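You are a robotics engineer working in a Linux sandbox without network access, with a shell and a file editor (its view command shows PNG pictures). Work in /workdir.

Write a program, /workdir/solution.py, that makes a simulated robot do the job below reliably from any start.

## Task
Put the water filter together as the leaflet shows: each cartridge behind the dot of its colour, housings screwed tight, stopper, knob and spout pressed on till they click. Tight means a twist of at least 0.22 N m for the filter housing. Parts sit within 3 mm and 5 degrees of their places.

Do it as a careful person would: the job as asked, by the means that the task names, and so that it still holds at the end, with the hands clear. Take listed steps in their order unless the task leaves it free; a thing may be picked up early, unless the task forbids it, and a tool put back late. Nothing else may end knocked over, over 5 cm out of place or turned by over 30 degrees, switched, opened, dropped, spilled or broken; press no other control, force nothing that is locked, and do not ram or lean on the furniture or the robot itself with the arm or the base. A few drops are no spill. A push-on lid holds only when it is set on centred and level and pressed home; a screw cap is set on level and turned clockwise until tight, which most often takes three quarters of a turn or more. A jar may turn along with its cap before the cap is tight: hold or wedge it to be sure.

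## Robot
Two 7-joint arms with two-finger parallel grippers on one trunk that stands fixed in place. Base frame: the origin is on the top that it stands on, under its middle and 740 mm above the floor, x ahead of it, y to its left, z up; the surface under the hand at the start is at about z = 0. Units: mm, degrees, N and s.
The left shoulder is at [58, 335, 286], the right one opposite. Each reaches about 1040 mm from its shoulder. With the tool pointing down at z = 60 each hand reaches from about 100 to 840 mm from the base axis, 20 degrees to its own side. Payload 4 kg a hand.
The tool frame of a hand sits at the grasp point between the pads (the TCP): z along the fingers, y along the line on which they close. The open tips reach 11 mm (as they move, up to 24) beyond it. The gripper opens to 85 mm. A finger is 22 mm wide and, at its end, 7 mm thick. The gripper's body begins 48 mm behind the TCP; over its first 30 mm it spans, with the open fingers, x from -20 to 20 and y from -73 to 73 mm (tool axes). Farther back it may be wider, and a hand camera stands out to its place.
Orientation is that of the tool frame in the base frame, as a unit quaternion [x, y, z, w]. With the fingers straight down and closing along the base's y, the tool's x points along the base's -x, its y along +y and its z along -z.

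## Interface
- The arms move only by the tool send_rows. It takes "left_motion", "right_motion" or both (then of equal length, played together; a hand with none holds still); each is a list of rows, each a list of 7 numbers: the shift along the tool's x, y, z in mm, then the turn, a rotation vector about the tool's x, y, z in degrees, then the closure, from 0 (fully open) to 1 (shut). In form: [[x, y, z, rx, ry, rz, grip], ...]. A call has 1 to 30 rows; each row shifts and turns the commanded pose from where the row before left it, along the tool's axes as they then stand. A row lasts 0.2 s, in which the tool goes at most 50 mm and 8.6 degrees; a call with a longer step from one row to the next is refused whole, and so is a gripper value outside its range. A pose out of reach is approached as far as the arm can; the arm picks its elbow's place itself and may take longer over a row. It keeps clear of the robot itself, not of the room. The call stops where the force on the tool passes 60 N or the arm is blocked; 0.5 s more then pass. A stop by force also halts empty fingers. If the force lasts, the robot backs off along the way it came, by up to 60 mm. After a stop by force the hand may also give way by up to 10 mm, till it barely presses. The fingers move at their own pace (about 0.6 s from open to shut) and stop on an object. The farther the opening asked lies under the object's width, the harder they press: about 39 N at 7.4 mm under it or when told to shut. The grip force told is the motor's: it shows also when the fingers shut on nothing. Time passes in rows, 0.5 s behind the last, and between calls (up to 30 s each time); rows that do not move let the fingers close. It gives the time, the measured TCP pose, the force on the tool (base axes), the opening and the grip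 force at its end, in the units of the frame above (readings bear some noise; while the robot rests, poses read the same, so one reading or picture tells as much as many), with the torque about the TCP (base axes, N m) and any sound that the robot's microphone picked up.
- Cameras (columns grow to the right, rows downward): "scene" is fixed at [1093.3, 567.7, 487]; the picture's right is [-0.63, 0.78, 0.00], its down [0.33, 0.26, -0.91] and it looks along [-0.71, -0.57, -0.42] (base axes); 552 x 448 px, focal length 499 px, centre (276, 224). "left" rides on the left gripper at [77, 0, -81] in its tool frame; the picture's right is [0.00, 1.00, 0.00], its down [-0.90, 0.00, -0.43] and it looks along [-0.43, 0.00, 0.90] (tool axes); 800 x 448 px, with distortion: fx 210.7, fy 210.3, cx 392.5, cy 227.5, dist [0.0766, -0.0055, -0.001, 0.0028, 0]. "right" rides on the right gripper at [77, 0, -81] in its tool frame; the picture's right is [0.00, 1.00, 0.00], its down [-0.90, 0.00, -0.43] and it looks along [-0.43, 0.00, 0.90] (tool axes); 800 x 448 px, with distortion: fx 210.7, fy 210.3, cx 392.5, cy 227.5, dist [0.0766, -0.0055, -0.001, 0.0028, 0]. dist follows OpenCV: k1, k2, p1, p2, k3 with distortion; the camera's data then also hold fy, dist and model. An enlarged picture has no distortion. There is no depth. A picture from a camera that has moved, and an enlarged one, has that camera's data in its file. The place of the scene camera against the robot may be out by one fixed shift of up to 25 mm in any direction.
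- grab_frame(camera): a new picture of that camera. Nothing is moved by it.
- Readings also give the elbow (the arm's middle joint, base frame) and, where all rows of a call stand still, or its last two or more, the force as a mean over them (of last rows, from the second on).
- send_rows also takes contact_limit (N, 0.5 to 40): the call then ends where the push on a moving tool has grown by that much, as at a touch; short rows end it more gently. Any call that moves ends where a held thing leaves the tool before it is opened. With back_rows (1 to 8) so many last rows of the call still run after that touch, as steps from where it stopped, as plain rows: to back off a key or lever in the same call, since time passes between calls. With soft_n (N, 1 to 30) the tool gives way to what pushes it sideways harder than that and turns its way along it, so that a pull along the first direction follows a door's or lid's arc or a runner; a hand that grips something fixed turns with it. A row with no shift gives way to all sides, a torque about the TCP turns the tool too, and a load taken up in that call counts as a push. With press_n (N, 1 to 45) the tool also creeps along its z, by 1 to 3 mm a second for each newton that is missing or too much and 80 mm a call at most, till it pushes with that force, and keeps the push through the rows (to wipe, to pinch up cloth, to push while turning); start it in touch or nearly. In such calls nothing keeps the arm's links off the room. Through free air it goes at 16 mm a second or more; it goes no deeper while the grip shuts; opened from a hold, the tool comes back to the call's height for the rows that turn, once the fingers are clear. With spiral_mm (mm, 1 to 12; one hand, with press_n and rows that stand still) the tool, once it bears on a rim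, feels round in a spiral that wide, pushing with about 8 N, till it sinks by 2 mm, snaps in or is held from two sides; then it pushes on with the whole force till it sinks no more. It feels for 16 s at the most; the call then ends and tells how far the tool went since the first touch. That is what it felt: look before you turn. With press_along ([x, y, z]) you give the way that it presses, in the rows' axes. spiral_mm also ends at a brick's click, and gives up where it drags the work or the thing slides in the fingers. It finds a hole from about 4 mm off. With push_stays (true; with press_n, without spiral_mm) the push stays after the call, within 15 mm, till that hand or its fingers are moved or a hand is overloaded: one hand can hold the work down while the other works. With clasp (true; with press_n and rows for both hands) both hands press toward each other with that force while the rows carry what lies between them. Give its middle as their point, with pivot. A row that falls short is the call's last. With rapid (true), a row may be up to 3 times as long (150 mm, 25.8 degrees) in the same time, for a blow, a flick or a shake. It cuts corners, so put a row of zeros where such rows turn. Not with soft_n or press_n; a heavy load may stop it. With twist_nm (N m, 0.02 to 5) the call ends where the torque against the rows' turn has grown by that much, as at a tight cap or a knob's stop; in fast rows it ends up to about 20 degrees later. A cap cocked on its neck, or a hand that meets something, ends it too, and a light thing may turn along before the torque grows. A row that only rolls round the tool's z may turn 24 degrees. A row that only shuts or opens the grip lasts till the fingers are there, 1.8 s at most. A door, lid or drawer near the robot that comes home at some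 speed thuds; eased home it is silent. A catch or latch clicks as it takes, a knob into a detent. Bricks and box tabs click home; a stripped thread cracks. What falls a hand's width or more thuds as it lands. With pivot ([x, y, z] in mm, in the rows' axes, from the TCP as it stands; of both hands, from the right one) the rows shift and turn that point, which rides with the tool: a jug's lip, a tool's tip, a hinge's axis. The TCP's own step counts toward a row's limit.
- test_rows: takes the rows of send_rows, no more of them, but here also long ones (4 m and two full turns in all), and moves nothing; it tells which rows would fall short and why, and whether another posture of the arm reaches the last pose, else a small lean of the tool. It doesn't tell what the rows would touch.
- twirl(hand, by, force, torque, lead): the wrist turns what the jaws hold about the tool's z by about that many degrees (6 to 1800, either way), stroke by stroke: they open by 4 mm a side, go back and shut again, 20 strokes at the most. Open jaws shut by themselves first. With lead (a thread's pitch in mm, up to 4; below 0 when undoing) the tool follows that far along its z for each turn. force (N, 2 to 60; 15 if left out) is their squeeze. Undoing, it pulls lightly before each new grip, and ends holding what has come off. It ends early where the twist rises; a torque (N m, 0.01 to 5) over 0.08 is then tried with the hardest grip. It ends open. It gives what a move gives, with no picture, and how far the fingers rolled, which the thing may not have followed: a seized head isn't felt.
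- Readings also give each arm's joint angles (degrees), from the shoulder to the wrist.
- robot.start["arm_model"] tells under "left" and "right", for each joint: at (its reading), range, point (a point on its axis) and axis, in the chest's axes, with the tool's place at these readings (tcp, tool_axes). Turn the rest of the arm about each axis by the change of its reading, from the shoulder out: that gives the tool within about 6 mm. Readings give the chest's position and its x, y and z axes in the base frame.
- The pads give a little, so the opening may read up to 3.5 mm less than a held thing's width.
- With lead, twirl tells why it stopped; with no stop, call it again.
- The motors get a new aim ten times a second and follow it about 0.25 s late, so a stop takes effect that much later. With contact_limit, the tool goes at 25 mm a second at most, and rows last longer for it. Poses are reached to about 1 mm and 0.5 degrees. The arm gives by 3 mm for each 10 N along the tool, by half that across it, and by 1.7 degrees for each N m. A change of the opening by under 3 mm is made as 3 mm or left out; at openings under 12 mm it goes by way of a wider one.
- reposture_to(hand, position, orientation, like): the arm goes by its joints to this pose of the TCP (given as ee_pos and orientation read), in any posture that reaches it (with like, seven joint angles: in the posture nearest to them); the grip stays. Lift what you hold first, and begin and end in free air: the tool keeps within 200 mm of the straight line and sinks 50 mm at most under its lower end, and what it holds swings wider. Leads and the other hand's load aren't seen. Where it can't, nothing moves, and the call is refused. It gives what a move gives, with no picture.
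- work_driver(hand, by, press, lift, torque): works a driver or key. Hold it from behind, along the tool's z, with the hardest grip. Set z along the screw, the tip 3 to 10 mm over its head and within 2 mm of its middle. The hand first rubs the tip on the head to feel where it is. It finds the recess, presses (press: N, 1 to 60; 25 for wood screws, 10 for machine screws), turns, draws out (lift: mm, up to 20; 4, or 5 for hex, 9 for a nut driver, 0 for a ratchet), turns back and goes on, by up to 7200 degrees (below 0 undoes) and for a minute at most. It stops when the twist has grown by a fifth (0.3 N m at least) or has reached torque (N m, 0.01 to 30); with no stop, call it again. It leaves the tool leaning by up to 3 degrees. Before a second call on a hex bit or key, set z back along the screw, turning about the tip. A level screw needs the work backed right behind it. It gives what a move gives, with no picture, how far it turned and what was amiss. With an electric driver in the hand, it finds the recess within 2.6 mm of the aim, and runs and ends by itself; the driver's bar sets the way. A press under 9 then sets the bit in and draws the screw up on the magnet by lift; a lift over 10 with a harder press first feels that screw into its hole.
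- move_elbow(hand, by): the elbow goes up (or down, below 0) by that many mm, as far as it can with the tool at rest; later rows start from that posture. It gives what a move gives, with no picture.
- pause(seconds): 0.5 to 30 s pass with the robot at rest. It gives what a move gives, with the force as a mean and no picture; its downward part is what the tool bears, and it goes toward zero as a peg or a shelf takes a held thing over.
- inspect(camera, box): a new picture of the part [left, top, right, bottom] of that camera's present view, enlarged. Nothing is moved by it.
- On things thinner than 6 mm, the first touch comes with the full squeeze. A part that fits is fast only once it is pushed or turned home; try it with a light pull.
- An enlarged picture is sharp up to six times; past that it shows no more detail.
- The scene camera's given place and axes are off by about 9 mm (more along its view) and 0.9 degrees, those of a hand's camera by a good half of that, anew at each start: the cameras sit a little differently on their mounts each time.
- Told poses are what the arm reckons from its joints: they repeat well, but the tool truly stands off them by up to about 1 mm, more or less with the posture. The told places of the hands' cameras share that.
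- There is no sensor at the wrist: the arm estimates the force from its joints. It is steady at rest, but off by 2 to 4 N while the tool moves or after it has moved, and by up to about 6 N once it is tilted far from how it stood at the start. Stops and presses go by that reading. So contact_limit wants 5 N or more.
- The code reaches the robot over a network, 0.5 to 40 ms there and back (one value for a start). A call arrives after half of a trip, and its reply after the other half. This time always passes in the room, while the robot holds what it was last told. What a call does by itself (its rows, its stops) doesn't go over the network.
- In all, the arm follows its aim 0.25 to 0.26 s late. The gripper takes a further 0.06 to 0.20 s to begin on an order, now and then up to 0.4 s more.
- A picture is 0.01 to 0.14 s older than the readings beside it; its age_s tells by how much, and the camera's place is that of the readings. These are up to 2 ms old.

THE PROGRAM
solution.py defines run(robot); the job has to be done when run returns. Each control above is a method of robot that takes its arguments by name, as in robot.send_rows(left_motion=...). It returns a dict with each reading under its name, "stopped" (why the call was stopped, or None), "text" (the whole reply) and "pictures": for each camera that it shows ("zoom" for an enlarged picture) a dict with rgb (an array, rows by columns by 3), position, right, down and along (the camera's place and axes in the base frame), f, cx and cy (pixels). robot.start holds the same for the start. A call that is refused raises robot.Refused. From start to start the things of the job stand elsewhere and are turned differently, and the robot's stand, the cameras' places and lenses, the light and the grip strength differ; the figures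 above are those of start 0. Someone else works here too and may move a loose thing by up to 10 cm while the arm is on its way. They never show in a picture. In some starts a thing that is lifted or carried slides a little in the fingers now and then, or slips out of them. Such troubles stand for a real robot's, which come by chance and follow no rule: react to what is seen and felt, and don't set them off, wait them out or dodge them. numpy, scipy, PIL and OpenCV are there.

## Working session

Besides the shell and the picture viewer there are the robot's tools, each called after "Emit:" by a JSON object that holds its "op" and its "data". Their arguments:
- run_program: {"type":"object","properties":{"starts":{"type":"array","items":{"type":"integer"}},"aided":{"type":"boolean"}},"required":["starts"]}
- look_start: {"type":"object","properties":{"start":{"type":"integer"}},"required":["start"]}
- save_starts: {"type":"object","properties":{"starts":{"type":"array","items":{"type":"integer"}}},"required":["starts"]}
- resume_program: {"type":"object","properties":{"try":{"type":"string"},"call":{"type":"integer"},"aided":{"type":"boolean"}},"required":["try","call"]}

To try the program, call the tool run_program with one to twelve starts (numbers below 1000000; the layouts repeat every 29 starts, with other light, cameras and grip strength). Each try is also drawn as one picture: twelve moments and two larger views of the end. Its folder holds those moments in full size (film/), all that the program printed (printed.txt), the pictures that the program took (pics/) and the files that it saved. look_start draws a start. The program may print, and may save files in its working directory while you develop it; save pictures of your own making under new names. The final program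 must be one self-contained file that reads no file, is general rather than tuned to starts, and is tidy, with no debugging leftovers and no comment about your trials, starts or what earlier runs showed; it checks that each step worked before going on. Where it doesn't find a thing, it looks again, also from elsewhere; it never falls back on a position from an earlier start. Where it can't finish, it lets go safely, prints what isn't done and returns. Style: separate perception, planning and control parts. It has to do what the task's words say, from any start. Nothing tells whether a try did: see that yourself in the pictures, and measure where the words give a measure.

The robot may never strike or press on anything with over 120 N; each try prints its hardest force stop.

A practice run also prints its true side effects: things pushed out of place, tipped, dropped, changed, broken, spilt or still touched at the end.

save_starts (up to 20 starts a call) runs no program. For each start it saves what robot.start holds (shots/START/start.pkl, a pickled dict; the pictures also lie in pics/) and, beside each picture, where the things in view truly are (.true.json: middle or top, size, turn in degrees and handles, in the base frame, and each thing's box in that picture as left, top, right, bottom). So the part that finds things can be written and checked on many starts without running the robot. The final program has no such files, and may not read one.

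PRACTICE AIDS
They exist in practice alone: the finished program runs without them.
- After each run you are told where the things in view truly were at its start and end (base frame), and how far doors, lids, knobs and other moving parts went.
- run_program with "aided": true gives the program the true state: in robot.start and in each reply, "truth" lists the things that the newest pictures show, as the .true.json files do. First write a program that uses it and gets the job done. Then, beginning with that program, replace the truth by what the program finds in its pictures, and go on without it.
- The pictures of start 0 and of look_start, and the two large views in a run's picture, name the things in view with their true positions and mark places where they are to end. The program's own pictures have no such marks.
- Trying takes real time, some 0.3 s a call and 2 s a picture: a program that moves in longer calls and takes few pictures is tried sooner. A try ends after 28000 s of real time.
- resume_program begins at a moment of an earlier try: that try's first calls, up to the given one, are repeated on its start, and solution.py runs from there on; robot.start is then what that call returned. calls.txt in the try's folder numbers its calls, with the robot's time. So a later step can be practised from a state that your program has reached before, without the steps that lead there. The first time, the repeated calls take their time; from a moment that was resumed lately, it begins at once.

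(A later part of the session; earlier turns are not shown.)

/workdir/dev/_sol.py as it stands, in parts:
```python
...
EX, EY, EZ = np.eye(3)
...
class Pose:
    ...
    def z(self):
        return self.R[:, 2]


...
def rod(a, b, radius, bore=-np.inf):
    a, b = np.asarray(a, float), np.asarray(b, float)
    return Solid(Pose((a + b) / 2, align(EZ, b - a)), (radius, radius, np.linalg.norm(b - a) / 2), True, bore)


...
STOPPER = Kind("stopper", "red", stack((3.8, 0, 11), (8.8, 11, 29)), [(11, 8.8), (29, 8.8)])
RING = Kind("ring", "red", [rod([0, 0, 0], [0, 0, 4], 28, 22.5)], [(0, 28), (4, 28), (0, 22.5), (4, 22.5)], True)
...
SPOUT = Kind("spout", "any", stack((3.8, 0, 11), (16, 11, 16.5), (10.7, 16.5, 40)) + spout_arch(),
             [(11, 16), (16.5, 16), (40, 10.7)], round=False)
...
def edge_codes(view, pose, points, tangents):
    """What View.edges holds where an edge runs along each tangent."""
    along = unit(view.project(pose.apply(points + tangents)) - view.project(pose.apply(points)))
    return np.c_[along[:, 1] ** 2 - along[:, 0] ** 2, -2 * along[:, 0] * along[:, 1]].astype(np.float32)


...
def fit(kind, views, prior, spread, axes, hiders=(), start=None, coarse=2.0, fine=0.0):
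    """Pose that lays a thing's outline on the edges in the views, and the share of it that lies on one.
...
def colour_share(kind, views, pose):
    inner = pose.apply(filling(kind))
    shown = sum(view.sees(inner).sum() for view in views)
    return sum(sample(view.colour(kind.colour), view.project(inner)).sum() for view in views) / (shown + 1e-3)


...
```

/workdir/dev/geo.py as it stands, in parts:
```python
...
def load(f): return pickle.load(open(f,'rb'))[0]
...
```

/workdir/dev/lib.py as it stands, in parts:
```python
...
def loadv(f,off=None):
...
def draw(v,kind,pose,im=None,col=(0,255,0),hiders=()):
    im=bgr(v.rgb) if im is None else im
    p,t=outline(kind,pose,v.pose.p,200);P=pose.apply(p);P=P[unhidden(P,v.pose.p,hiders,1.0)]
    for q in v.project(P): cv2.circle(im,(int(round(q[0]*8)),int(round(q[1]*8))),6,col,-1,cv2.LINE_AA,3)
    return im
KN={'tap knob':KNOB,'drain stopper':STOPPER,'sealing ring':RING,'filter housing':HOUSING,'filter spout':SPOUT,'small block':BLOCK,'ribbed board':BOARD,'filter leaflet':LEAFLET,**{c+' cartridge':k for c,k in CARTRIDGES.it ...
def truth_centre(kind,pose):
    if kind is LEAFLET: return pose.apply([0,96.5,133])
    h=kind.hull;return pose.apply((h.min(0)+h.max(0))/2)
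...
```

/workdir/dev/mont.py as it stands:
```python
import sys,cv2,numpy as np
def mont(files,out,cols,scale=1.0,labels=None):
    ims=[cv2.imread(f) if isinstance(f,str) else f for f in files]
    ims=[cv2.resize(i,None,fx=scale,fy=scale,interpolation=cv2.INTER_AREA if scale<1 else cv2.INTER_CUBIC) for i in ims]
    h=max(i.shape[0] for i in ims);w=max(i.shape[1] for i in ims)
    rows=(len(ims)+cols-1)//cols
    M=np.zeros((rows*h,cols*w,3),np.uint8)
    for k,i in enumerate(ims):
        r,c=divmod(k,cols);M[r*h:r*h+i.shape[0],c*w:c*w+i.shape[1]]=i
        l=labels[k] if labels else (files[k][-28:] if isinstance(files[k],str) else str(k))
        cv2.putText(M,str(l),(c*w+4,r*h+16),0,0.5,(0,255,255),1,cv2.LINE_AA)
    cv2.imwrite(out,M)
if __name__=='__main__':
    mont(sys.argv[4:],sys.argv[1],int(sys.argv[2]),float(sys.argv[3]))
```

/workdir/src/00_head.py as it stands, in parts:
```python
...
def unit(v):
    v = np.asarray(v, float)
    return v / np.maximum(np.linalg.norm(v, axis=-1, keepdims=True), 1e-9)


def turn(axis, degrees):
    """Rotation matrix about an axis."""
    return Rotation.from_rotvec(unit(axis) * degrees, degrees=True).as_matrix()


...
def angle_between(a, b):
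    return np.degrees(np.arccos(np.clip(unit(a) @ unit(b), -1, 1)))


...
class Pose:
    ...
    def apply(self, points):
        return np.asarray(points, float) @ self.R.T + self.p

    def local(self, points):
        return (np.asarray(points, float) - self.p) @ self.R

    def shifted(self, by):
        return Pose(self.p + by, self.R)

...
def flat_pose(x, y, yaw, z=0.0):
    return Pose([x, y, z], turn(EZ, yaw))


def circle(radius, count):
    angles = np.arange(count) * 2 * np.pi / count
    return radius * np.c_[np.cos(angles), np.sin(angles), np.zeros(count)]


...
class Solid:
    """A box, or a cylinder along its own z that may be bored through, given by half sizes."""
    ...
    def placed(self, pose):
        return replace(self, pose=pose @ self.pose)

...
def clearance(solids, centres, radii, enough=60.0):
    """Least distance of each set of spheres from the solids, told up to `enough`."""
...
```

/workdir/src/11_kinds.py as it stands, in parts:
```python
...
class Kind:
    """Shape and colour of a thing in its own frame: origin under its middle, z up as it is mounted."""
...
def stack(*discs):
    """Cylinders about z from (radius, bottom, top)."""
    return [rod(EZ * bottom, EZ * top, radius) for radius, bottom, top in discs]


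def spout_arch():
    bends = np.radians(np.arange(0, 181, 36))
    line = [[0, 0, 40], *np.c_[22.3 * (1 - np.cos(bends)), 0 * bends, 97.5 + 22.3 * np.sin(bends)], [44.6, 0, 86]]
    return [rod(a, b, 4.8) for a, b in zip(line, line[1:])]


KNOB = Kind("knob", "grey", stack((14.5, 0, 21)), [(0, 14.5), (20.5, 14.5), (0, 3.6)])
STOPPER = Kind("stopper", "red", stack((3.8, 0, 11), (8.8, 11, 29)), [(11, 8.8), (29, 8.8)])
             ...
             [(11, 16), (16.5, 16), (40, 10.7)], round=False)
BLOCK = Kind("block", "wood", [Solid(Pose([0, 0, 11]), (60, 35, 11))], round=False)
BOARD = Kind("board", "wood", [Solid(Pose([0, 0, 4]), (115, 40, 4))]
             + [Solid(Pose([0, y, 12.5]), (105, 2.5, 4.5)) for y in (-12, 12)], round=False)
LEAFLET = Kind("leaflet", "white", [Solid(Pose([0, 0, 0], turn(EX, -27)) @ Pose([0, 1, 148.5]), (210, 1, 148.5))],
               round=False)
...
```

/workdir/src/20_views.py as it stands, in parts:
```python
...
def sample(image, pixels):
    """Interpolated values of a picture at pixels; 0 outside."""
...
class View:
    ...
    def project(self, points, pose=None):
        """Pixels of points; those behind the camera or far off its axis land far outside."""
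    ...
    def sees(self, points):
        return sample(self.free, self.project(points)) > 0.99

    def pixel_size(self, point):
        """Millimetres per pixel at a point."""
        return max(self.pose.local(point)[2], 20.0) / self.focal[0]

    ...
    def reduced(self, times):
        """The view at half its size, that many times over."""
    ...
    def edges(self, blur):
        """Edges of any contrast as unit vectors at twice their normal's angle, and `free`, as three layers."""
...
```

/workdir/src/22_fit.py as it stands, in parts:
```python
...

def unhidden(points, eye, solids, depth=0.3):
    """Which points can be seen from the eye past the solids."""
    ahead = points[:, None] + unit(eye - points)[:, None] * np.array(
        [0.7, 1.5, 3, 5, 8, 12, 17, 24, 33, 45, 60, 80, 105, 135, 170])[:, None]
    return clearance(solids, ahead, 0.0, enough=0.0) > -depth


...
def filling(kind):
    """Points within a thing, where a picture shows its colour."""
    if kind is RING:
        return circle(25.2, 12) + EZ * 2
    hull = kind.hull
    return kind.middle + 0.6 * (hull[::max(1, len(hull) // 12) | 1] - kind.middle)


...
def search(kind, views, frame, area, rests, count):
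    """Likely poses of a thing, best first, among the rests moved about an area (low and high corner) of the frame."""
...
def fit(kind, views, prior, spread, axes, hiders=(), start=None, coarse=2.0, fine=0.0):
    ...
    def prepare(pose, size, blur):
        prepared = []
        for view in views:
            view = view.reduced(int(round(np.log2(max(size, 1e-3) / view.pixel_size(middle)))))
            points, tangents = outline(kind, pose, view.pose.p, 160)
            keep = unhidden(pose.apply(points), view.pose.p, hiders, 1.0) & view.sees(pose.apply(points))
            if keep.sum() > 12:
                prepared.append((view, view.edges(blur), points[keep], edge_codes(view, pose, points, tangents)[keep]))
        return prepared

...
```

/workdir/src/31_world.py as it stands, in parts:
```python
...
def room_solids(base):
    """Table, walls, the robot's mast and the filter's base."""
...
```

View /workdir/dev/o/m.png

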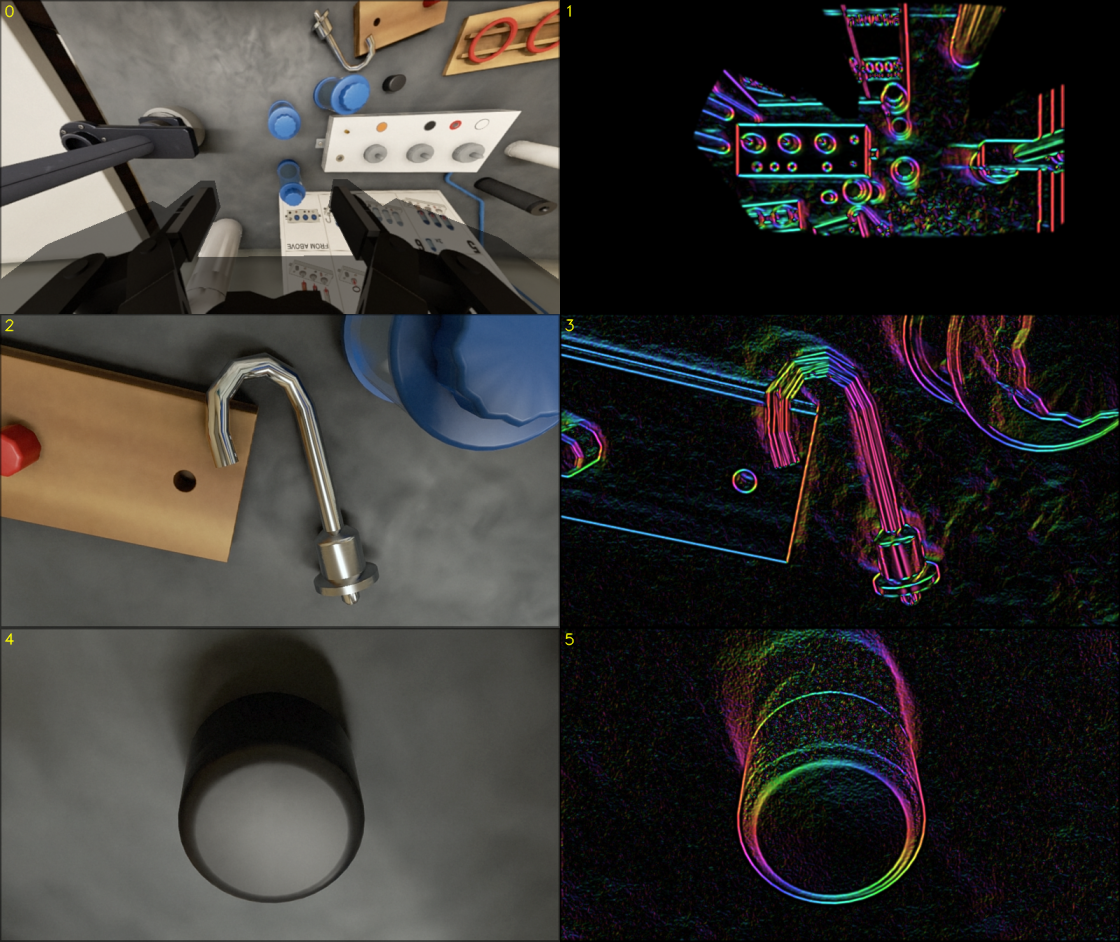

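```bash
cd /workdir; cat > dev/t8.py <<'E'
import sys;sys.path.insert(0,'dev')
from lib import *
import time,os
rng=np.random.default_rng(1)
def truepose(kind,t):
    h=kind.hull;c=(h.min(0)+h.max(0))/2
    if t['tilt']>45: R=turn(EZ,t['yaw'])@turn(EY,90)
    else: R=turn(EZ,t['yaw'])
    P=Pose(np.array(t['centre'])-R@c,R)
    if t['tilt']<45: P.p[2]={RING:17,STOPPER:11,SPOUT:11}.get(kind,0)
    return P
if __name__=='__main__':
  ims=[]
  for n in sys.argv[1:]:
    res=[]
    for f in sorted(glob.glob(f'runs/012*/{n}*_0.pkl')):
        vs=[loadv(f),loadv(f[:-5]+'1')];t=vs[0].d['truth'];K=KN[t['name']]
        if K is SPOUT and t['tilt']>45: continue
        P=truepose(K,t);ly=t['tilt']>45
        pri=P.shifted(np.r_[rng.normal(0,2.5,2),0]);t0=time.time()
        hid=[Solid(Pose([*P.p[:2],11]),(30,30,11))] if K in(STOPPER,SPOUT) else []
        sp=[4,4,1 if ly else .2,1 if ly else .2,1 if ly else .2,4 if ly or K is SPOUT else 0]
        out=[]
        for V in(vs[:1],vs[1:],vs):
            Q,q=fit(K,V,pri,sp,np.eye(3),hid,fine=0.2);out.append(Q)
            res.append(np.r_[truth_centre(K,Q)-truth_centre(K,P),q,colour_share(K,V,Q)])
        print(f[9:16],f[-7:-6],'ly' if ly else '  ',*res[-3:],round(time.time()-t0,1))
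        if len(ims)<100:
            im=draw(vs[1],K,out[1],hiders=hid);ims.append(im)
    res=np.array(res);print(n,'rms',np.sqrt((res[:,:3]**2).mean(0)),'qmin',res[:,3].min(),'cmin',res[:,4].min())
  mont(ims[::max(1,len(ims)//9)][:9],'dev/o/m.png',3,.55)
E
python3 dev/t8.py tap_knob drain sealing white black orange filter_h filter_s | awk '{print}' | cut -c1-150
```

```text
start31 0    [-0.45 -0.91 -0.05  0.72  1.  ] [-0.31 -0.54 -0.11  0.71  1.  ] [-0.37 -0.73 -0.07  0.71  1.  ] 0.4
start37 0    [-0.08 -0.22 -0.02  0.78  1.  ] [-0.04 -0.42 -0.18  0.65  1.  ] [-0.07 -0.27 -0.12  0.73  1.  ] 0.4
start41 0    [ 1.07 -2.07 -0.06  0.71  1.  ] [ 0.35 -1.23 -0.06  0.66  0.99] [ 0.31 -1.41 -0.09  0.65  1.  ] 0.5
start42 0    [ 1.07  0.5  -0.01  0.72  1.  ] [ 1.03  0.47 -0.05  0.7   1.  ] [ 1.05  0.47 -0.04  0.7   1.  ] 0.4
start43 0    [ 0.79 -0.1  -0.04  0.73  1.  ] [ 0.56 -0.31 -0.19  0.65  1.  ] [ 0.73 -0.18 -0.1   0.62  1.  ] 0.5
start45 0    [ 1.63 -0.12 -0.02  0.61  1.  ] [ 1.65 -0.24 -0.02  0.68  0.99] [ 1.67 -0.25  0.    0.65  1.  ] 0.5
start51 0    [-0.16 -0.44  0.01  0.49  1.  ] [ 0.15 -0.12 -0.04  0.6   0.99] [-0.07 -0.32 -0.05  0.54  1.  ] 0.5
start56 0    [ 0.14 -0.33 -0.05  0.68  1.  ] [-0.46  0.08 -0.2   0.66  0.96] [ 0.26 -0.42 -0.08  0.67  1.  ] 0.4
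tap_knob rms [0.79 0.69 0.09] qmin 0.4892738163471222 cmin 0.9648031986381036
start31 0    [ 0.5  -0.7  -0.02  0.77  1.  ] [ 0.05 -0.49 -0.07  0.73  1.  ] [ 0.53 -0.64 -0.06  0.72  1.  ] 0.4
start37 0    [ 0.5  -0.5  -0.02  0.77  1.  ] [ 0.53 -0.49 -0.04  0.68  1.  ] [ 0.51 -0.5  -0.02  0.73  1.  ] 0.4
start41 0    [ 0.43 -2.18 -0.02  0.79  1.  ] [ 1.09 -1.9  -0.12  0.63  1.  ] [ 0.24 -2.08 -0.    0.71  1.  ] 0.5
start42 0    [-0.12  0.9  -0.02  0.76  1.  ] [-0.11  0.85 -0.06  0.71  1.  ] [-0.1   0.9  -0.04  0.74  1.  ] 0.4
start43 0    [ 1.03 -0.37 -0.03  0.7   1.  ] [ 1.29 -0.6  -0.07  0.59  1.  ] [ 1.05 -0.43 -0.06  0.62  1.  ] 0.5
start45 0    [ 1.02 -0.58  0.02  0.76  1.  ] [ 0.8  -0.64  0.    0.72  1.  ] [ 0.81 -0.65 -0.01  0.73  1.  ] 0.5
start51 0    [-0.63 -0.57 -0.04  0.73  1.  ] [-0.49 -0.18 -0.06  0.66  1.  ] [-0.59 -0.34 -0.04  0.68  1.  ] 0.4
start56 0    [ 0.16 -0.76 -0.04  0.74  1.  ] [-0.06 -0.87 -0.09  0.66  1.  ] [ 0.1  -0.81 -0.05  0.68  1.  ] 0.5
drain rms [0.64 0.94 0.05] qmin 0.5860679149627686 cmin 0.9999000099990002
start31 0    [-0.68 -0.38 -0.03  0.66  1.  ] [ 0.47 -0.97 -0.03  0.56  1.  ] [-0.69 -0.44  0.03  0.58  1.  ] 0.5
start37 0    [-1.01  0.89 -0.    0.54  1.  ] [ 0.11  0.16 -0.07  0.41  1.  ] [ 0.22  0.28 -0.02  0.51  1.  ] 0.5
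start41 0    [-0.42 -1.78 -0.01  0.59  1.  ] [-1.01 -1.7   0.04  0.5   1.  ] [-0.69 -1.61  0.01  0.51  1.  ] 0.5
start42 0    [-0.27 -0.91 -0.05  0.64  1.  ] [ 0.22 -1.33 -0.01  0.67  1.  ] [ 0.07 -1.04 -0.02  0.62  1.  ] 0.6
start43 0    [-0.01  0.84  0.02  0.53  1.  ] [ 0.73  0.35 -0.07  0.46  1.  ] [-0.13  0.87  0.01  0.46  1.  ] 0.6
start45 0    [ 1.3   1.11 -0.03  0.57  1.  ] [ 0.8   0.09 -0.04  0.57  1.  ] [ 0.57  0.12 -0.01  0.53  1.  ] 0.5
start51 0    [-0.91 -1.11 -0.05  0.59  1.  ] [-1.06 -0.95 -0.1   0.5   1.  ] [-0.92 -1.06 -0.08  0.54  1.  ] 0.6
start56 0    [-0.64 -0.18  0.01  0.55  1.  ] [-0.66 -0.18 -0.05  0.4   1.  ] [-0.79 -0.13 -0.01  0.51  1.  ] 0.5
sealing rms [0.69 0.93 0.04] qmin 0.39631348848342896 cmin 0.9999166736105325
start31 0    [-0.56 -0.84  0.06  0.58  0.87] [ 0.7  -0.18  0.1   0.56  0.87] [-0.39 -0.83  0.2   0.46  0.87] 0.4
start37 0    [-0.23  1.02  0.04  0.56  0.57] [0.44 0.54 0.39 0.55 0.34] [0.2  1.1  0.29 0.48 0.46] 0.4
start41 0    [-0.55  0.04  0.06  0.61  0.87] [0.11 0.78 0.24 0.49 0.81] [-0.2   0.83  0.2   0.47  0.84] 0.4
start42 0    [ 1.29 -0.28  0.06  0.8   0.71] [ 0.57 -0.5   0.04  0.71  0.73] [ 0.85 -0.49 -0.    0.61  0.72] 0.6
start43 0    [0.06 0.98 0.09 0.56 0.64] [1.13 0.26 0.12 0.53 0.41] [0.73 0.15 0.17 0.45 0.54] 0.4
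start45 0    [0.27 0.16 0.05 0.8  1.  ] [ 0.66 -0.08  0.04  0.71  0.99] [0.52 0.01 0.05 0.68 0.99] 0.6
start51 0    [-0.59 -1.07  0.06  0.78  0.48] [-0.22 -1.23  0.01  0.71  0.05] [-0.48 -1.1   0.04  0.74  0.26] 0.6
start56 0    [-0.73 -0.85  0.02  0.59  0.86] [-0.21 -1.38  0.31  0.57  0.56] [-0.4  -1.35  0.41  0.56  0.72] 0.4
white rms [0.59 0.8  0.17] qmin 0.446533739566803 cmin 0.04776684645786388
start31 0    [-0.23 -1.12  0.07  0.49  0.83] [ 0.66 -0.62  0.53  0.57  0.89] [-0.21 -0.86  0.08  0.41  0.85] 0.4
start37 0    [0.33 0.81 0.03 0.45 1.  ] [0.49 0.74 0.07 0.34 1.  ] [0.38 0.8  0.05 0.38 1.  ] 0.4
start41 0    [-0.48  0.35  0.03  0.59  0.94] [-0.6   0.84  0.12  0.42  1.  ] [-0.27  0.74  0.08  0.45  0.97] 0.4
start42 0    [0.78 0.36 0.03 0.76 0.96] [0.56 0.17 0.03 0.73 1.  ] [0.67 0.25 0.02 0.73 0.98] 0.6
start43 0    [0.09 0.37 0.04 0.48 1.  ] [0.23 0.51 0.14 0.38 1.  ] [0.16 0.47 0.07 0.41 1.  ] 0.4
start45 0    [-0.19  0.36  0.05  0.75  0.98] [-0.45  0.1   0.02  0.7   1.  ] [-0.32  0.2   0.04  0.67  0.99] 0.7
start51 0    [-0.5  -1.7   0.04  0.59  1.  ] [-0.53 -1.44  0.08  0.57  1.  ] [-0.47 -1.53  0.05  0.58  1.  ] 0.5
start56 0    [ 0.24 -0.37  0.03  0.7   1.  ] [ 0.87 -0.26  0.03  0.63  1.  ] [ 0.43 -0.34  0.04  0.63  1.  ] 0.6
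black rms [0.47 0.77 0.13] qmin 0.34387773275375366 cmin 0.827461998844993
start31 0    [-0.09 -0.85  0.07  0.61  0.87] [ 1.16 -0.4   0.1   0.53  0.87] [ 0.94 -0.46  0.16  0.46  0.93] 0.5
start37 0    [0.01 0.2  0.09 0.6  0.88] [ 0.76 -0.07  0.35  0.54  0.87] [0.63 0.25 0.17 0.51 0.89] 0.4
start41 0    [-0.61 -0.42  0.12  0.61  0.87] [0.16 0.44 0.13 0.46 0.87] [0.04 0.3  0.07 0.47 0.87] 0.5
start42 0    [ 1.15 -0.06  0.01  0.83  0.86] [1.04 0.03 0.04 0.78 0.87] [ 1.11 -0.03  0.02  0.81  0.87] 0.7
start43 0    [-0.27  0.29  0.06  0.6   0.87] [ 0.94 -0.2   0.06  0.53  0.87] [-0.27 -0.1   0.13  0.45  0.87] 0.4
start45 0    [ 1.35 -0.19  0.05  0.58  0.87] [ 2.13 -0.23  0.1   0.54  0.75] [ 1.48 -0.19  0.06  0.53  0.76] 0.6
start51 0    [ 0.2  -0.79  0.1   0.78  1.  ] [ 0.49 -0.82  0.26  0.87  1.  ] [ 0.33 -0.78  0.15  0.8   1.  ] 0.6
start56 0    [-0.3   0.   -0.    0.58  0.87] [-0.09 -0.56  2.84  1.    0.87] [-0.17 -0.57  0.33  0.62  0.87] 0.4
orange rms [0.85 0.43 0.6 ] qmin 0.45445144176483154 cmin 0.7499062617172854
start31 0    [ 0.38  0.2  -0.    0.68  0.94] [ 0.52  0.07 -0.02  0.7   1.  ] [ 0.47  0.11 -0.02  0.68  0.97] 0.5
start31 1    [-0.36  0.46 -0.    0.64  1.  ] [ 0.39 -0.55 -0.04  0.72  1.  ] [ 0.37 -0.61 -0.06  0.71  1.  ] 0.5
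start31 2 ly [ 0.7  -0.55 -0.21  0.82  1.  ] [ 1.11 -0.82 -0.84  0.76  0.95] [ 0.9  -0.71 -0.11  0.79  0.99] 0.5
start37 0    [-1.    1.67  0.01  0.58  0.97] [-0.67  0.26 -0.04  0.66  0.96] [-0.67  0.24 -0.03  0.67  0.94] 0.5
start37 1    [-0.38  0.35 -0.    0.66  0.93] [-0.27  0.58 -0.02  0.66  1.  ] [-0.29  0.47 -0.01  0.66  0.97] 0.5
start37 2 ly [-0.6  -0.02 -0.11  0.77  0.84] [-0.39  0.22 -0.23  0.72  1.  ] [-0.49  0.12 -0.19  0.75  0.91] 0.5
start41 0    [ 0.27 -0.29 -0.    0.59  0.88] [ 0.47 -0.5  -0.06  0.61  0.81] [ 0.41 -0.47 -0.02  0.59  0.85] 0.5
start41 1    [ 0.7  -0.87 -0.06  0.68  0.97] [ 0.5  -0.72 -0.04  0.7   0.99] [ 0.62 -0.8  -0.02  0.68  0.98] 0.5
start41 2    [ 0.8   0.89 -0.01  0.58  0.91] [ 1.01 -0.47 -0.03  0.64  0.97] [0.8  0.87 0.01 0.53 0.95] 0.6
start42 0    [-0.46 -0.31 -0.02  0.7   1.  ] [-0.33 -0.76 -0.03  0.7   1.  ] [-0.37 -0.59 -0.02  0.7   1.  ] 0.5
start42 1 ly [-0.27  0.95  0.37  0.77  0.91] [-0.15  0.91  1.43  0.77  0.95] [-0.22  0.92  1.22  0.75  0.94] 0.5
start42 2 ly [-1.84 -0.66 -0.29  0.81  1.  ] [-1.25 -0.34  0.51  0.79  1.  ] [-1.45 -0.43  0.23  0.79  1.  ] 0.6
start43 0    [0.06 2.24 0.   0.59 1.  ] [ 1.01  0.49 -0.03  0.65  0.8 ] [ 0.94  0.65 -0.02  0.61  0.88] 0.5
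start43 1    [ 0.42  0.74 -0.03  0.67  0.89] [ 0.54  0.82 -0.02  0.65  0.87] [ 0.48  0.78 -0.04  0.65  0.88] 0.5
start43 2 ly [ 0.93  0.83 -0.28  0.68  0.82] [ 0.49  0.83 -0.93  0.64  1.  ] [ 0.57  0.86 -0.92  0.66  0.91] 0.6
start45 0    [ 0.93  0.2  -0.    0.71  0.97] [ 0.99  0.11 -0.04  0.73  0.96] [ 0.98  0.14 -0.02  0.72  0.96] 0.5
start45 1    [ 1.74 -0.84 -0.    0.72  1.  ] [ 1.7  -0.72 -0.03  0.73  0.99] [ 1.71 -0.8  -0.01  0.72  1.  ] 0.5
start45 2    [ 1.72 -0.98 -0.02  0.67  0.95] [ 1.6  -0.71 -0.03  0.72  1.  ] [ 1.64 -0.82 -0.02  0.7   0.98] 0.6
start51 0    [-1.05 -0.93 -0.03  0.72  0.96] [-0.76 -0.97 -0.03  0.76  0.98] [-0.92 -0.89 -0.04  0.73  0.97] 0.6
start51 1    [-1.03 -1.55 -0.02  0.72  0.96] [-0.94 -1.14 -0.03  0.71  0.88] [-0.92 -1.31 -0.02  0.7   0.91] 0.6
start51 2 ly [-0.15 -0.39 -1.7   0.74  1.  ] [-0.11  0.05 -1.95  0.76  0.99] [-0.1  -0.33 -1.51  0.72  1.  ] 0.6
start56 0    [-0.36  2.1   0.01  0.61  0.91] [-0.81  0.11 -0.03  0.69  0.9 ] [-0.7   0.18 -0.03  0.67  0.91] 0.6
start56 1    [-0.    0.47 -0.05  0.73  0.83] [ 0.01  0.57 -0.03  0.71  1.  ] [ 0.    0.5  -0.02  0.71  0.91] 0.5
start56 2    [-0.02 -0.32 -0.01  0.74  0.89] [-0.26 -0.23 -0.03  0.74  1.  ] [-0.14 -0.26 -0.01  0.73  0.94] 0.5
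filter_h rms [0.82 0.76 0.47] qmin 0.5341718792915344 cmin 0.8012668272222501
start31 0    [ 0.13  0.03 -0.06  0.71  1.  ] [ 0.25  0.07 -0.01  0.67  1.  ] [ 0.18  0.04 -0.02  0.69  1.  ] 0.7
start37 0    [ 0.53 -0.2  -0.02  0.82  1.  ] [ 0.52 -0.39 -0.01  0.74  1.  ] [ 0.49 -0.3  -0.02  0.75  1.  ] 0.5
start42 0    [-0.18  1.03  0.    0.7   1.  ] [-0.81  1.23 -0.03  0.71  1.  ] [-0.48  1.13 -0.02  0.69  1.  ] 0.6
start43 0    [ 1.54  0.11 -0.    0.77  1.  ] [ 1.74 -0.08 -0.01  0.63  1.  ] [ 1.55  0.09 -0.02  0.68  1.  ] 0.6
start51 0    [ 0.6  -1.06 -0.01  0.68  1.  ] [ 0.63 -0.93 -0.01  0.71  1.  ] [ 0.65 -0.91 -0.    0.69  1.  ] 0.5
filter_s rms [0.85 0.68 0.02] qmin 0.6338809132575989 cmin 0.9999166736105325
```

View /workdir/dev/o/m.png

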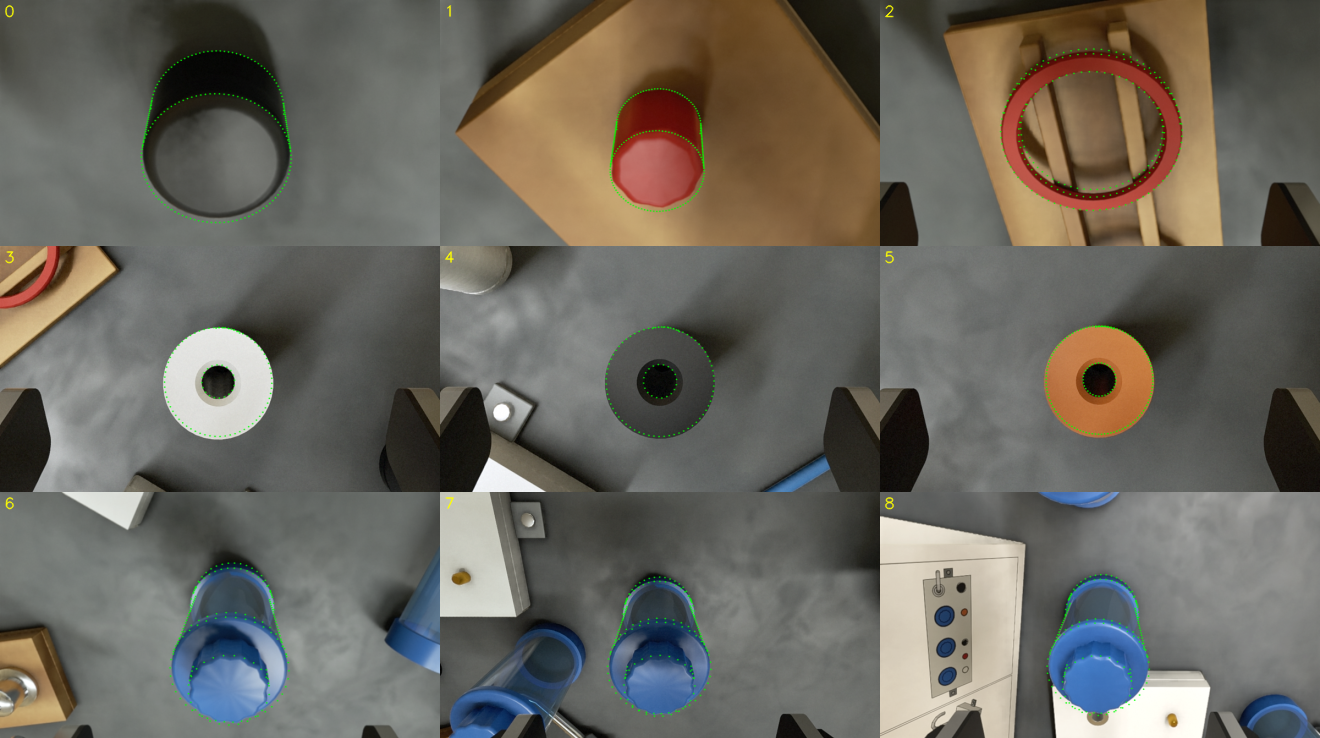

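```bash
cd /workdir; cat > dev/t9.py <<'E'
import sys;sys.path.insert(0,'dev')
from lib import *
from t8 import truepose
from scipy.ndimage import maximum_filter
ims=[]
extra={'tap_knob':['knob'],'drain':['stop'],'sealing':['ring'],'*cartr':['cart'],'filter_h':['hous','lie'],'filter_s':['spout']}
for n,rr,zz in(('tap_knob',(2,17),(-2,24)),('drain',(2,12),(8,32)),('sealing',(19,31),(-2,7)),('*cartr',(2,21),(76,92)),('*cartr',(2,21),(-3,10)),('filter_h',(12,31),(-3,22)),('filter_h',(12,31),(97,127)),('filter_s',(2,19),(8,46))):
    r=np.arange(*rr,.1);z=np.arange(*zz,.1);H=np.zeros((len(z),len(r)));cnt=0
    for f in sorted(glob.glob(f'runs/012*/{n}*_0.pkl')):
        vs=[loadv(f),loadv(f[:-5]+'1')];t=vs[0].d['truth'];K=KN[t['name']];ly=t['tilt']>45
        if K is SPOUT and ly:
            continue
        P=truepose(K,t);hid=[Solid(Pose([*P.p[:2],11]),(30,30,11))] if K in(STOPPER,SPOUT) else []
        Q,q=fit(K,vs,P,[2,2,1 if ly else .01,1 if ly else .01,1 if ly else .01,4 if ly or K is SPOUT else 0],np.eye(3),hid,fine=0.2)
        for v in vs:
            v=v.reduced(int(round(np.log2(.2/v.pixel_size(Q.p)))))
            sp=circle(1,48);pts=(sp[None,None]*r[None,:,None,None]+EZ*z[:,None,None,None]).reshape(-1,3);tg=np.tile(np.cross(EZ,sp),(len(z)*len(r),1))
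            e=(sample(v.edges(.8),v.project(Q.apply(pts)))[:,:2]*edge_codes(v,Q,pts,tg)).sum(1).clip(0)
            H+=e.reshape(len(z),len(r),-1).mean(2)*(3 if ly else 1);cnt+=3 if ly else 1
    H/=cnt
    pk=[(round(z[i],1),round(r[j],1),round(H[i,j],2)) for i,j in np.argwhere((H==maximum_filter(H,15))&(H>.2))]
    print(n,[tuple(map(float,p)) for p in sorted(pk,key=lambda p:-p[2])[:8]])
    im=cv2.applyColorMap((H[::-1]/H.max()*255).astype(np.uint8),cv2.COLORMAP_INFERNO);ims.append(im)
mont(ims,'dev/o/m.png',8,.9,['']*8)
E
time python3 dev/t9.py
```

```text
tap_knob [(19.2, 14.2, 0.56), (22.3, 12.1, 0.52), (-0.1, 14.5, 0.34), (8.8, 16.9, 0.21)]
drain [(28.2, 8.5, 0.56), (30.0, 7.2, 0.49), (11.7, 8.9, 0.35), (18.9, 9.0, 0.21), (19.9, 11.2, 0.21)]
sealing [(3.8, 27.8, 0.59), (0.7, 22.4, 0.46), (3.4, 23.2, 0.46), (5.3, 22.9, 0.46), (0.9, 28.4, 0.39), (3.1, 22.0, 0.39)]
*cartr [(89.2, 17.9, 0.55), (87.3, 5.4, 0.51), (89.2, 7.5, 0.48)]
*cartr [(2.4, 18.0, 0.23)]
filter_h [(16.6, 28.7, 0.45), (0.2, 28.7, 0.36), (15.6, 22.2, 0.32), (15.6, 26.1, 0.32), (17.4, 26.3, 0.32), (2.5, 28.9, 0.26), (17.9, 22.4, 0.26), (0.2, 26.3, 0.25)]
filter_h [(124.2, 15.2, 0.48), (106.2, 26.3, 0.47), (102.1, 26.6, 0.44), (103.3, 26.8, 0.43), (106.6, 24.8, 0.39), (108.0, 25.1, 0.39), (107.0, 16.8, 0.26), (104.7, 16.6, 0.22)]
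filter_s [(16.5, 16.0, 0.68), (36.6, 10.5, 0.54), (21.7, 11.3, 0.24), (16.6, 10.4, 0.23), (45.9, 3.4, 0.22), (21.6, 13.1, 0.2)]
real	2m49.382s
user	3m54.316s
sys	0m25.885s
```

View /workdir/dev/o/m.png

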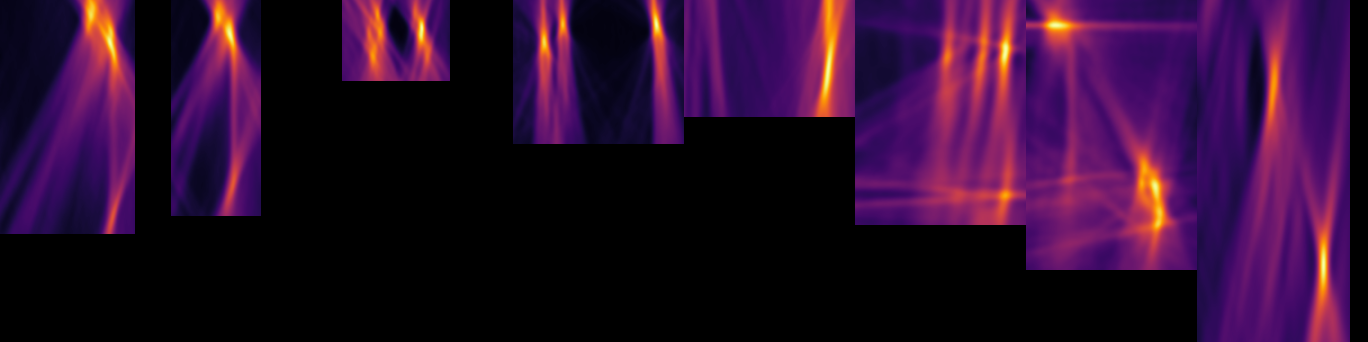

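```bash
cd /workdir; python3 - <<'E'
s=open('src/11_kinds.py').read()
a=s.index('KNOB = Kind');b=s.index('BLOCK = Kind')
s=s[:a]+'''KNOB = Kind("knob", "grey", stack((14.5, 0, 19), (12.8, 19, 21)), [(0, 14.5), (18.7, 14.3), (21, 12.1), (0, 3.6)])
STOPPER = Kind("stopper", "red", stack((3.8, 0, 11), (8.9, 11, 27.6), (7.6, 27.6, 29)),
               [(11, 8.9), (27.6, 8.6), (29, 7.2)])
RING = Kind("ring", "red", [rod([0, 0, 0], [0, 0, 4], 28.1, 22.3)],
            [(z, radius) for z in (0.7, 3.3) for radius in (28.0, 22.4)], True)
CARTRIDGES = {colour: Kind(colour + " cartridge", colour, stack((17.8, 0, 88)),
                           [(0, 17.9), (88, 17.9), (0, 7.5), (88, 7.5), (0.6, 5.3), (87.4, 5.3)], True)
              for colour in ("white", "black", "orange")}
HOUSING = Kind("housing", "blue", stack((28.6, 0, 17), (26.3, 17, 107), (16.4, 107, 123.5)),
               [(0, 28.6), (16.6, 28.6), (0, 22.6), (102, 26.6), (106.2, 26.4), (107.8, 25), (123.8, 15.3)])
SPOUT = Kind("spout", "any", stack((3.8, 0, 11), (16, 11, 16.5), (10.6, 16.5, 38)) + spout_arch(),
             [(11, 16), (16.5, 16), (37.5, 10.5)], round=False)
'''+s[b:]
s=s.replace("[[0, 0, 40], *np","[[0, 0, 38], *np")
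open('src/11_kinds.py','w').write(s)
s=open('src/22_fit.py').read()
s=s.replace("def unhidden(points, eye, solids, depth=0.3):","def unhidden(points, eye, solids):").replace("enough=0.0) > -depth","enough=0.0) > -0.9").replace("hiders, 1.0)","hiders)")
s=s.replace("kind.middle + 0.6 *","kind.middle + 0.72 *")
open('src/22_fit.py','w').write(s)
s=open('dev/lib.py').read().replace("hiders,1.0)","hiders)");open('dev/lib.py','w').write(s)
E
cat > src/23_scene.py <<'E'

# ======================================================================
# Perception: the things on the table
# ======================================================================

TABLE_AREA = [[-600, -360], [600, 240]]
LYING_HEADINGS = range(0, 360, 15)


@dataclass(eq=False)
class Thing:
    kind: Kind
    pose: Pose
    quality: float = 0.0
    mounted: bool = False

    @property
    def solids(self):
        return [solid.placed(self.pose) for solid in self.kind.solids]

    @property
    def middle(self):
        return self.pose.apply(self.kind.middle)

    def overlaps(self, solids):
        """Whether the thing's core lies in one of the solids."""
        core = filling(self.kind) if self.kind is RING else np.vstack([filling(self.kind), self.kind.middle])
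        return (clearance(solids, self.pose.apply(core)[:, None], 0.0) < -1).mean() > 0.2


def resting(kind, R, level=0.0):
    """Pose of a thing turned by R that rests on a level, its middle over the origin."""
    return Pose([*-(R @ kind.middle)[:2], level - (kind.hull @ R[2]).min()], R)


def standing(kind, level=0.0):
    yaws = {LEAFLET: range(-18, 19, 3), BLOCK: range(0, 180, 6), BOARD: range(0, 180, 4), SPOUT: range(0, 360, 15)}
    return [resting(kind, turn(EZ, yaw), level) for yaw in yaws.get(kind, [0])]


def fallen(kind, level=0.0):
    """The ways in which a thing may lie."""
    if kind is RING:
        return []
    if kind is SPOUT:
        return [resting(kind, turn(EZ, yaw) @ turn(EY, 90 + slope) @ turn(EZ, side), level)
                for yaw in range(0, 360, 12) for slope in (6, -6) for side in (90, -90)]
    slope = {HOUSING: 1.2, STOPPER: 0.0}.get(kind, 0.0)
    rests = [resting(kind, turn(EZ, yaw) @ turn(EY, 90 + slope), level)
             for yaw in range(0, 180 if kind.reversible else 360, 15)]
    return rests + [resting(kind, turn(EX, 180), level)] * (not kind.reversible)


def freedom(kind, pose, sideways):
    """Spread and axes for `fit` of a thing that rests on something, known to `sideways` mm."""
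    if abs(pose.z[2]) > 0.998 or kind is LEAFLET:
        return [sideways, sideways, 0.7, 0.3, 0.3, 0 if kind.round else 1.5 * sideways], np.eye(3)
    level = unit(np.cross(EZ, pose.z))
    return ([sideways, sideways, 0.6 * sideways, sideways, 0 if kind.round else 3 * sideways, 1.5 * sideways],
            np.c_[level, pose.z, np.cross(level, pose.z)] if abs(pose.z[2]) < 0.5 else np.eye(3))


def detect(kind, views, base, area, rests, solids, count=1):
    """The best matches of a kind in an area that keep clear of the solids and of each other."""
    things, found = [], []
    for _, pose in search(kind, views, base, area, rests, 40):
        if len(things) < 3 + 2 * count and not Thing(kind, pose).overlaps(solids):
            middle = pose.apply(kind.middle)
            best = sorted(views, key=lambda view: view.pixel_size(middle) / unit(view.pose.p - middle)[2] ** 2
                          + 99 * (not view.sees(middle[None])[0]))[:4]
            pose, quality = fit(kind, best, pose, *freedom(kind, pose, 3.0), solids, coarse=4.0)
            things.append(Thing(kind, pose, quality * colour_share(kind, best, pose)))
    for thing in sorted(things, key=lambda thing: -thing.quality):
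        if not thing.overlaps(solids + [solid for other in found for solid in other.solids]):
            found.append(thing)
    return found
E
cat > dev/t10.py <<'E'
import sys;sys.path.insert(0,'dev')
from lib import *
import time,os
for d in [f'runs/012_start{s}' for s in sys.argv[1:]]:
    W=pickle.load(open(d+'/world.pkl','rb'));B=Pose(*W['base']);print(d)
    vs=[loadv(f) for f in sorted(glob.glob(d+'/wide*.pkl'))];solids=room_solids(B);found=[]
    for K,cnt in((LEAFLET,1),(BLOCK,1),(BOARD,1),(HOUSING,3),*[(k,1) for k in CARTRIDGES.values()],(RING,3),(STOPPER,1),(SPOUT,1),(KNOB,1)):
        t0=time.time();area=TABLE_AREA;rests=standing(K)
        if K is LEAFLET: area=[[-100,40],[200,260]]
        if K is HOUSING: rests+=fallen(K)
        if K is RING: rests=standing(K,17)
        if K is STOPPER: rests=standing(K,11)
        if K is SPOUT:
            c=B.local(found[1].middle)[:2];area=[c-119,c+119];rests=standing(K,11)+fallen(K)
        r=detect(K,vs,B,area,rests,solids,cnt)
        T=[t for n,l in W['T'].items() for t in l if KN[n] is K]
        err=lambda th:min([np.linalg.norm(truth_centre(K,th.pose)-t['centre']) for t in T] or [-1])
        print('  %-16s'%K.name,' '.join('%.2f(%.0f)'%(th.quality,err(th))+(' |' if i==cnt-1 else '') for i,th in enumerate(r)),'%.1fs'%(time.time()-t0))
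        found+=r[:cnt];solids=solids+[s for th in r[:cnt] for s in th.solids]
    ims=[]
    for v in vs[:4]:
        im=None
        for th in found: im=draw(v,th.kind,th.pose,im)
        ims.append(im)
    mont(ims,'dev/o/m.png',2,.85)
E
python3 dev/t10.py 41 42 51
```

```text
runs/012_start41
  leaflet          0.95(3) | 0.95(3) 0.74(42) 0.58(108) 0.44(210) 2.5s
  block            0.69(1) | 0.47(241) 8.5s
  board            0.64(1) | 15.6s
  housing          0.76(2) 0.73(1) 0.69(1) | 8.5s
  white cartridge  0.80(2) | 0.32(270) 0.30(364) 0.28(387) 2.0s
  black cartridge  0.76(3) | 0.17(63) 1.6s
  orange cartridge 0.86(0) | 0.17(93) 1.2s
  ring             0.57(0) 0.56(1) 0.54(1) | 1.4s
  stopper          0.76(2) | 0.25(209) 1.0s
  spout            0.35(154) | 0.26(107) 0.25(120) 15.7s
  knob             0.88(2) | 0.28(331) 0.27(299) 0.20(457) 2.1s
runs/012_start42
  leaflet          0.92(2) | 0.56(51) 0.56(40) 0.55(56) 0.35(110) 2.4s
  block            0.70(1) | 0.34(224) 8.3s
  board            0.63(1) | 0.24(30) 17.7s
  housing          0.75(1) 0.72(1) 0.53(1) | 9.0s
  white cartridge  0.84(0) | 0.37(300) 0.32(262) 0.24(228) 1.9s
  black cartridge  0.86(1) | 0.28(37) 0.26(333) 0.16(126) 1.9s
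  orange cartridge 0.76(1) | 0.3s
  ring             0.73(1) 0.68(1) 0.55(1) | 1.4s
  stopper          0.71(1) | 0.5s
  spout            0.55(1) | 0.41(29) 0.31(168) 0.29(114) 15.0s
  knob             0.78(1) | 0.28(262) 0.26(143) 2.5s
runs/012_start51
  leaflet          0.93(2) | 0.93(3) 0.68(29) 0.68(29) 0.62(50) 2.3s
  block            0.78(1) | 0.51(198) 11.2s
  board            0.64(1) | 19.4s
  housing          0.78(2) 0.73(1) 0.70(1) | 6.2s
  white cartridge  0.75(1) | 0.27(357) 0.26(335) 0.20(251) 1.6s
  black cartridge  0.83(1) | 0.30(62) 0.26(37) 0.22(57) 0.20(35) 1.8s
  orange cartridge 0.89(1) | 0.5s
  ring             0.59(1) 0.59(2) 0.49(2) | 1.4s
  stopper          0.77(1) | 0.4s
  spout            0.55(0) | 0.37(158) 0.30(77) 0.30(11) 0.23(173) 14.7s
  knob             0.85(1) | 0.32(290) 0.27(400) 0.16(364) 2.1s
```

View /workdir/dev/o/m.png

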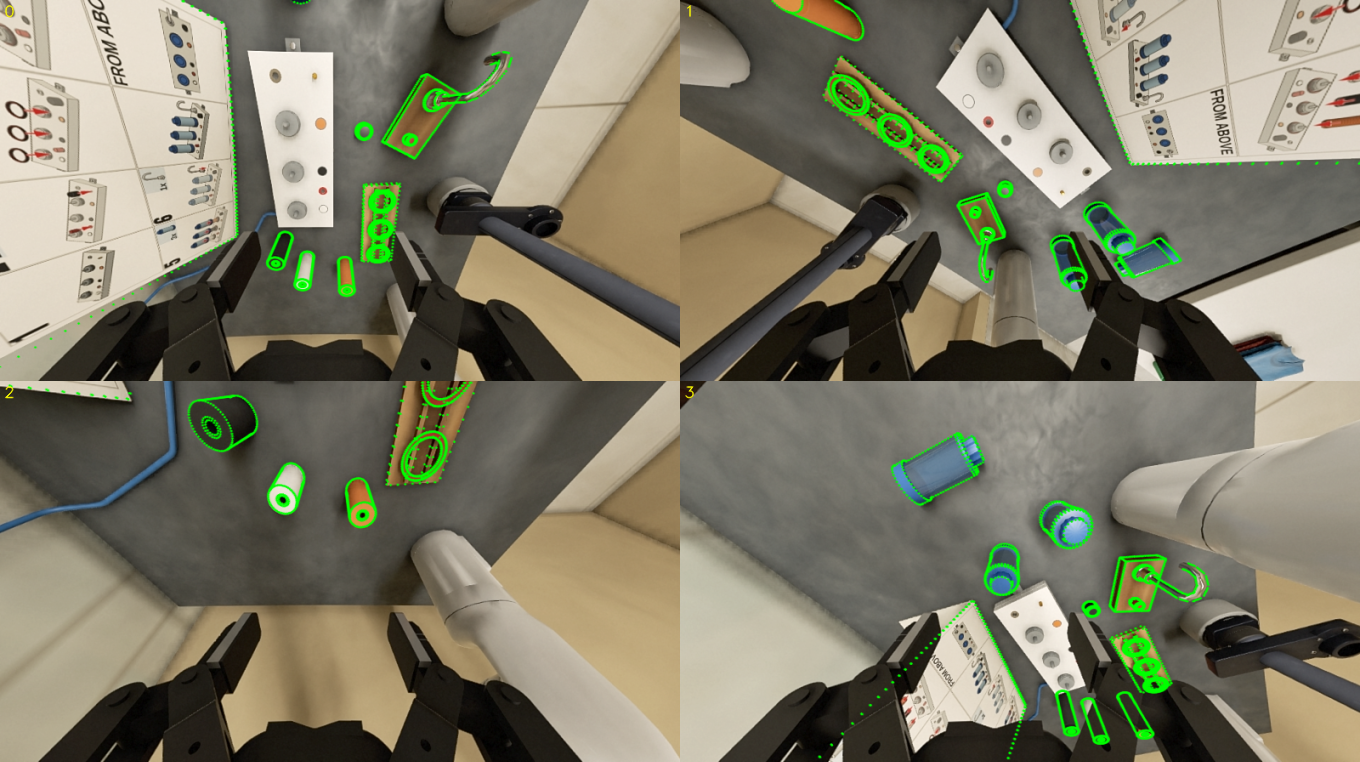

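```bash
cd /workdir; python3 - <<'E'
s=open('src/23_scene.py').read()
s=s.replace('''turn(EY, 90 + slope) @ turn(EZ, side), level)
                for yaw in range(0, 360, 12) for slope in (6, -6) for side in (90, -90)]''','''turn(EY, 90 + slope) @ turn(EZ, side * roll), level)
                for yaw in range(0, 360, 12) for slope, roll in ((6, 90), (8, 116), (-6, 90)) for side in (1, -1)]''')
open('src/23_scene.py','w').write(s)
E
cat > dev/t11.py <<'E'
import sys;sys.path.insert(0,'dev')
from lib import *
import time,os
ims=[]
for d in [f'runs/012_start{s}' for s in sys.argv[1:]]:
    W=pickle.load(open(d+'/world.pkl','rb'));B=Pose(*W['base']);print(d)
    vs=[loadv(f) for f in sorted(glob.glob(d+'/wide*.pkl'))];solids=room_solids(B);t=W['T']['small block'][0]
    bl=Thing(BLOCK,flat_pose(*t['centre'][:2],t['yaw']));solids+=bl.solids
    K=SPOUT;c=B.local(bl.middle)[:2];area=[c-119,c+119];rests=standing(K,11)+fallen(K);t0=time.time()
    r=detect(K,vs,B,area,rests,solids,2)
    T=W['T']['filter spout'][0];err=lambda P:np.linalg.norm(truth_centre(K,P)-T['centre'])
    print(' '.join('%.2f(%.0f)'%(th.quality,err(th.pose)) for th in r),time.time()-t0)
    cv=[loadv(d+'/filter_spout_0_%d'%i) for i in(0,1)]
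    for th in r[:3]:
        for V in (cv[:1],cv):
            P,q=fit(K,V,th.pose,*freedom(K,th.pose,3),solids,fine=.25)
            print('    close %.2f'%q,truth_centre(K,P)-T['centre'],'tilt %.1f'%angle_between(P.z,EZ),'xz %.2f'%P.R[2,0])
        if th is r[0]: ims+=[draw(v,K,P) for v in cv]
mont(ims,'dev/o/m.png',2,.7)
E
python3 dev/t11.py 41 56 45
```

```text
runs/012_start41
0.45(1) 0.35(155) 0.26(108) 0.25(25) 0.23(132) 0.23(127) 20.808961153030396
    close 0.51 [-1.69  1.21 -1.2 ] tilt 96.7 xz 0.59
    close 0.51 [-1.8   1.24 -1.22] tilt 96.9 xz 0.59
    close 0.00 [130.18 -64.59  53.71] tilt 0.0 xz -0.00
    close 0.00 [130.18 -64.59  53.71] tilt 0.0 xz -0.00
    close 0.22 [ 76.98 -72.13   2.93] tilt 83.3 xz 0.03
    close 0.20 [ 76.11 -73.56   2.79] tilt 83.4 xz 0.03
runs/012_start56
0.47(2) 0.43(181) 0.33(189) 0.31(223) 0.29(93) 0.22(117) 21.832077026367188
    close 0.37 [-2.95 -0.59 -1.56] tilt 96.5 xz 0.45
    close 0.37 [-3.03 -0.19 -1.3 ] tilt 97.1 xz 0.47
    close 0.00 [ 125.36 -118.73   53.68] tilt 0.0 xz 0.00
    close 0.00 [ 125.36 -118.73   53.68] tilt 0.0 xz 0.00
    close 0.00 [169.4  -82.99  -7.73] tilt 96.1 xz 0.02
    close 0.00 [169.4  -82.99  -7.73] tilt 96.1 xz 0.02
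runs/012_start45
0.55(1) 0.32(84) 0.32(75) 0.32(10) 0.31(88) 0.28(209) 24.823437690734863
    close 0.59 [ 1.29 -0.13 -0.21] tilt 97.1 xz 0.04
    close 0.56 [ 1.47 -0.07 -1.71] tilt 97.6 xz -0.04
    close 0.17 [ 30.27 -47.54  61.74] tilt 0.0 xz 0.00
    close 0.17 [ 30.38 -47.49  61.79] tilt 0.0 xz 0.00
    close 0.25 [ 10.68 -73.87   9.83] tilt 83.5 xz 0.05
    close 0.23 [ 10.23 -73.89  10.2 ] tilt 82.5 xz 0.04
```

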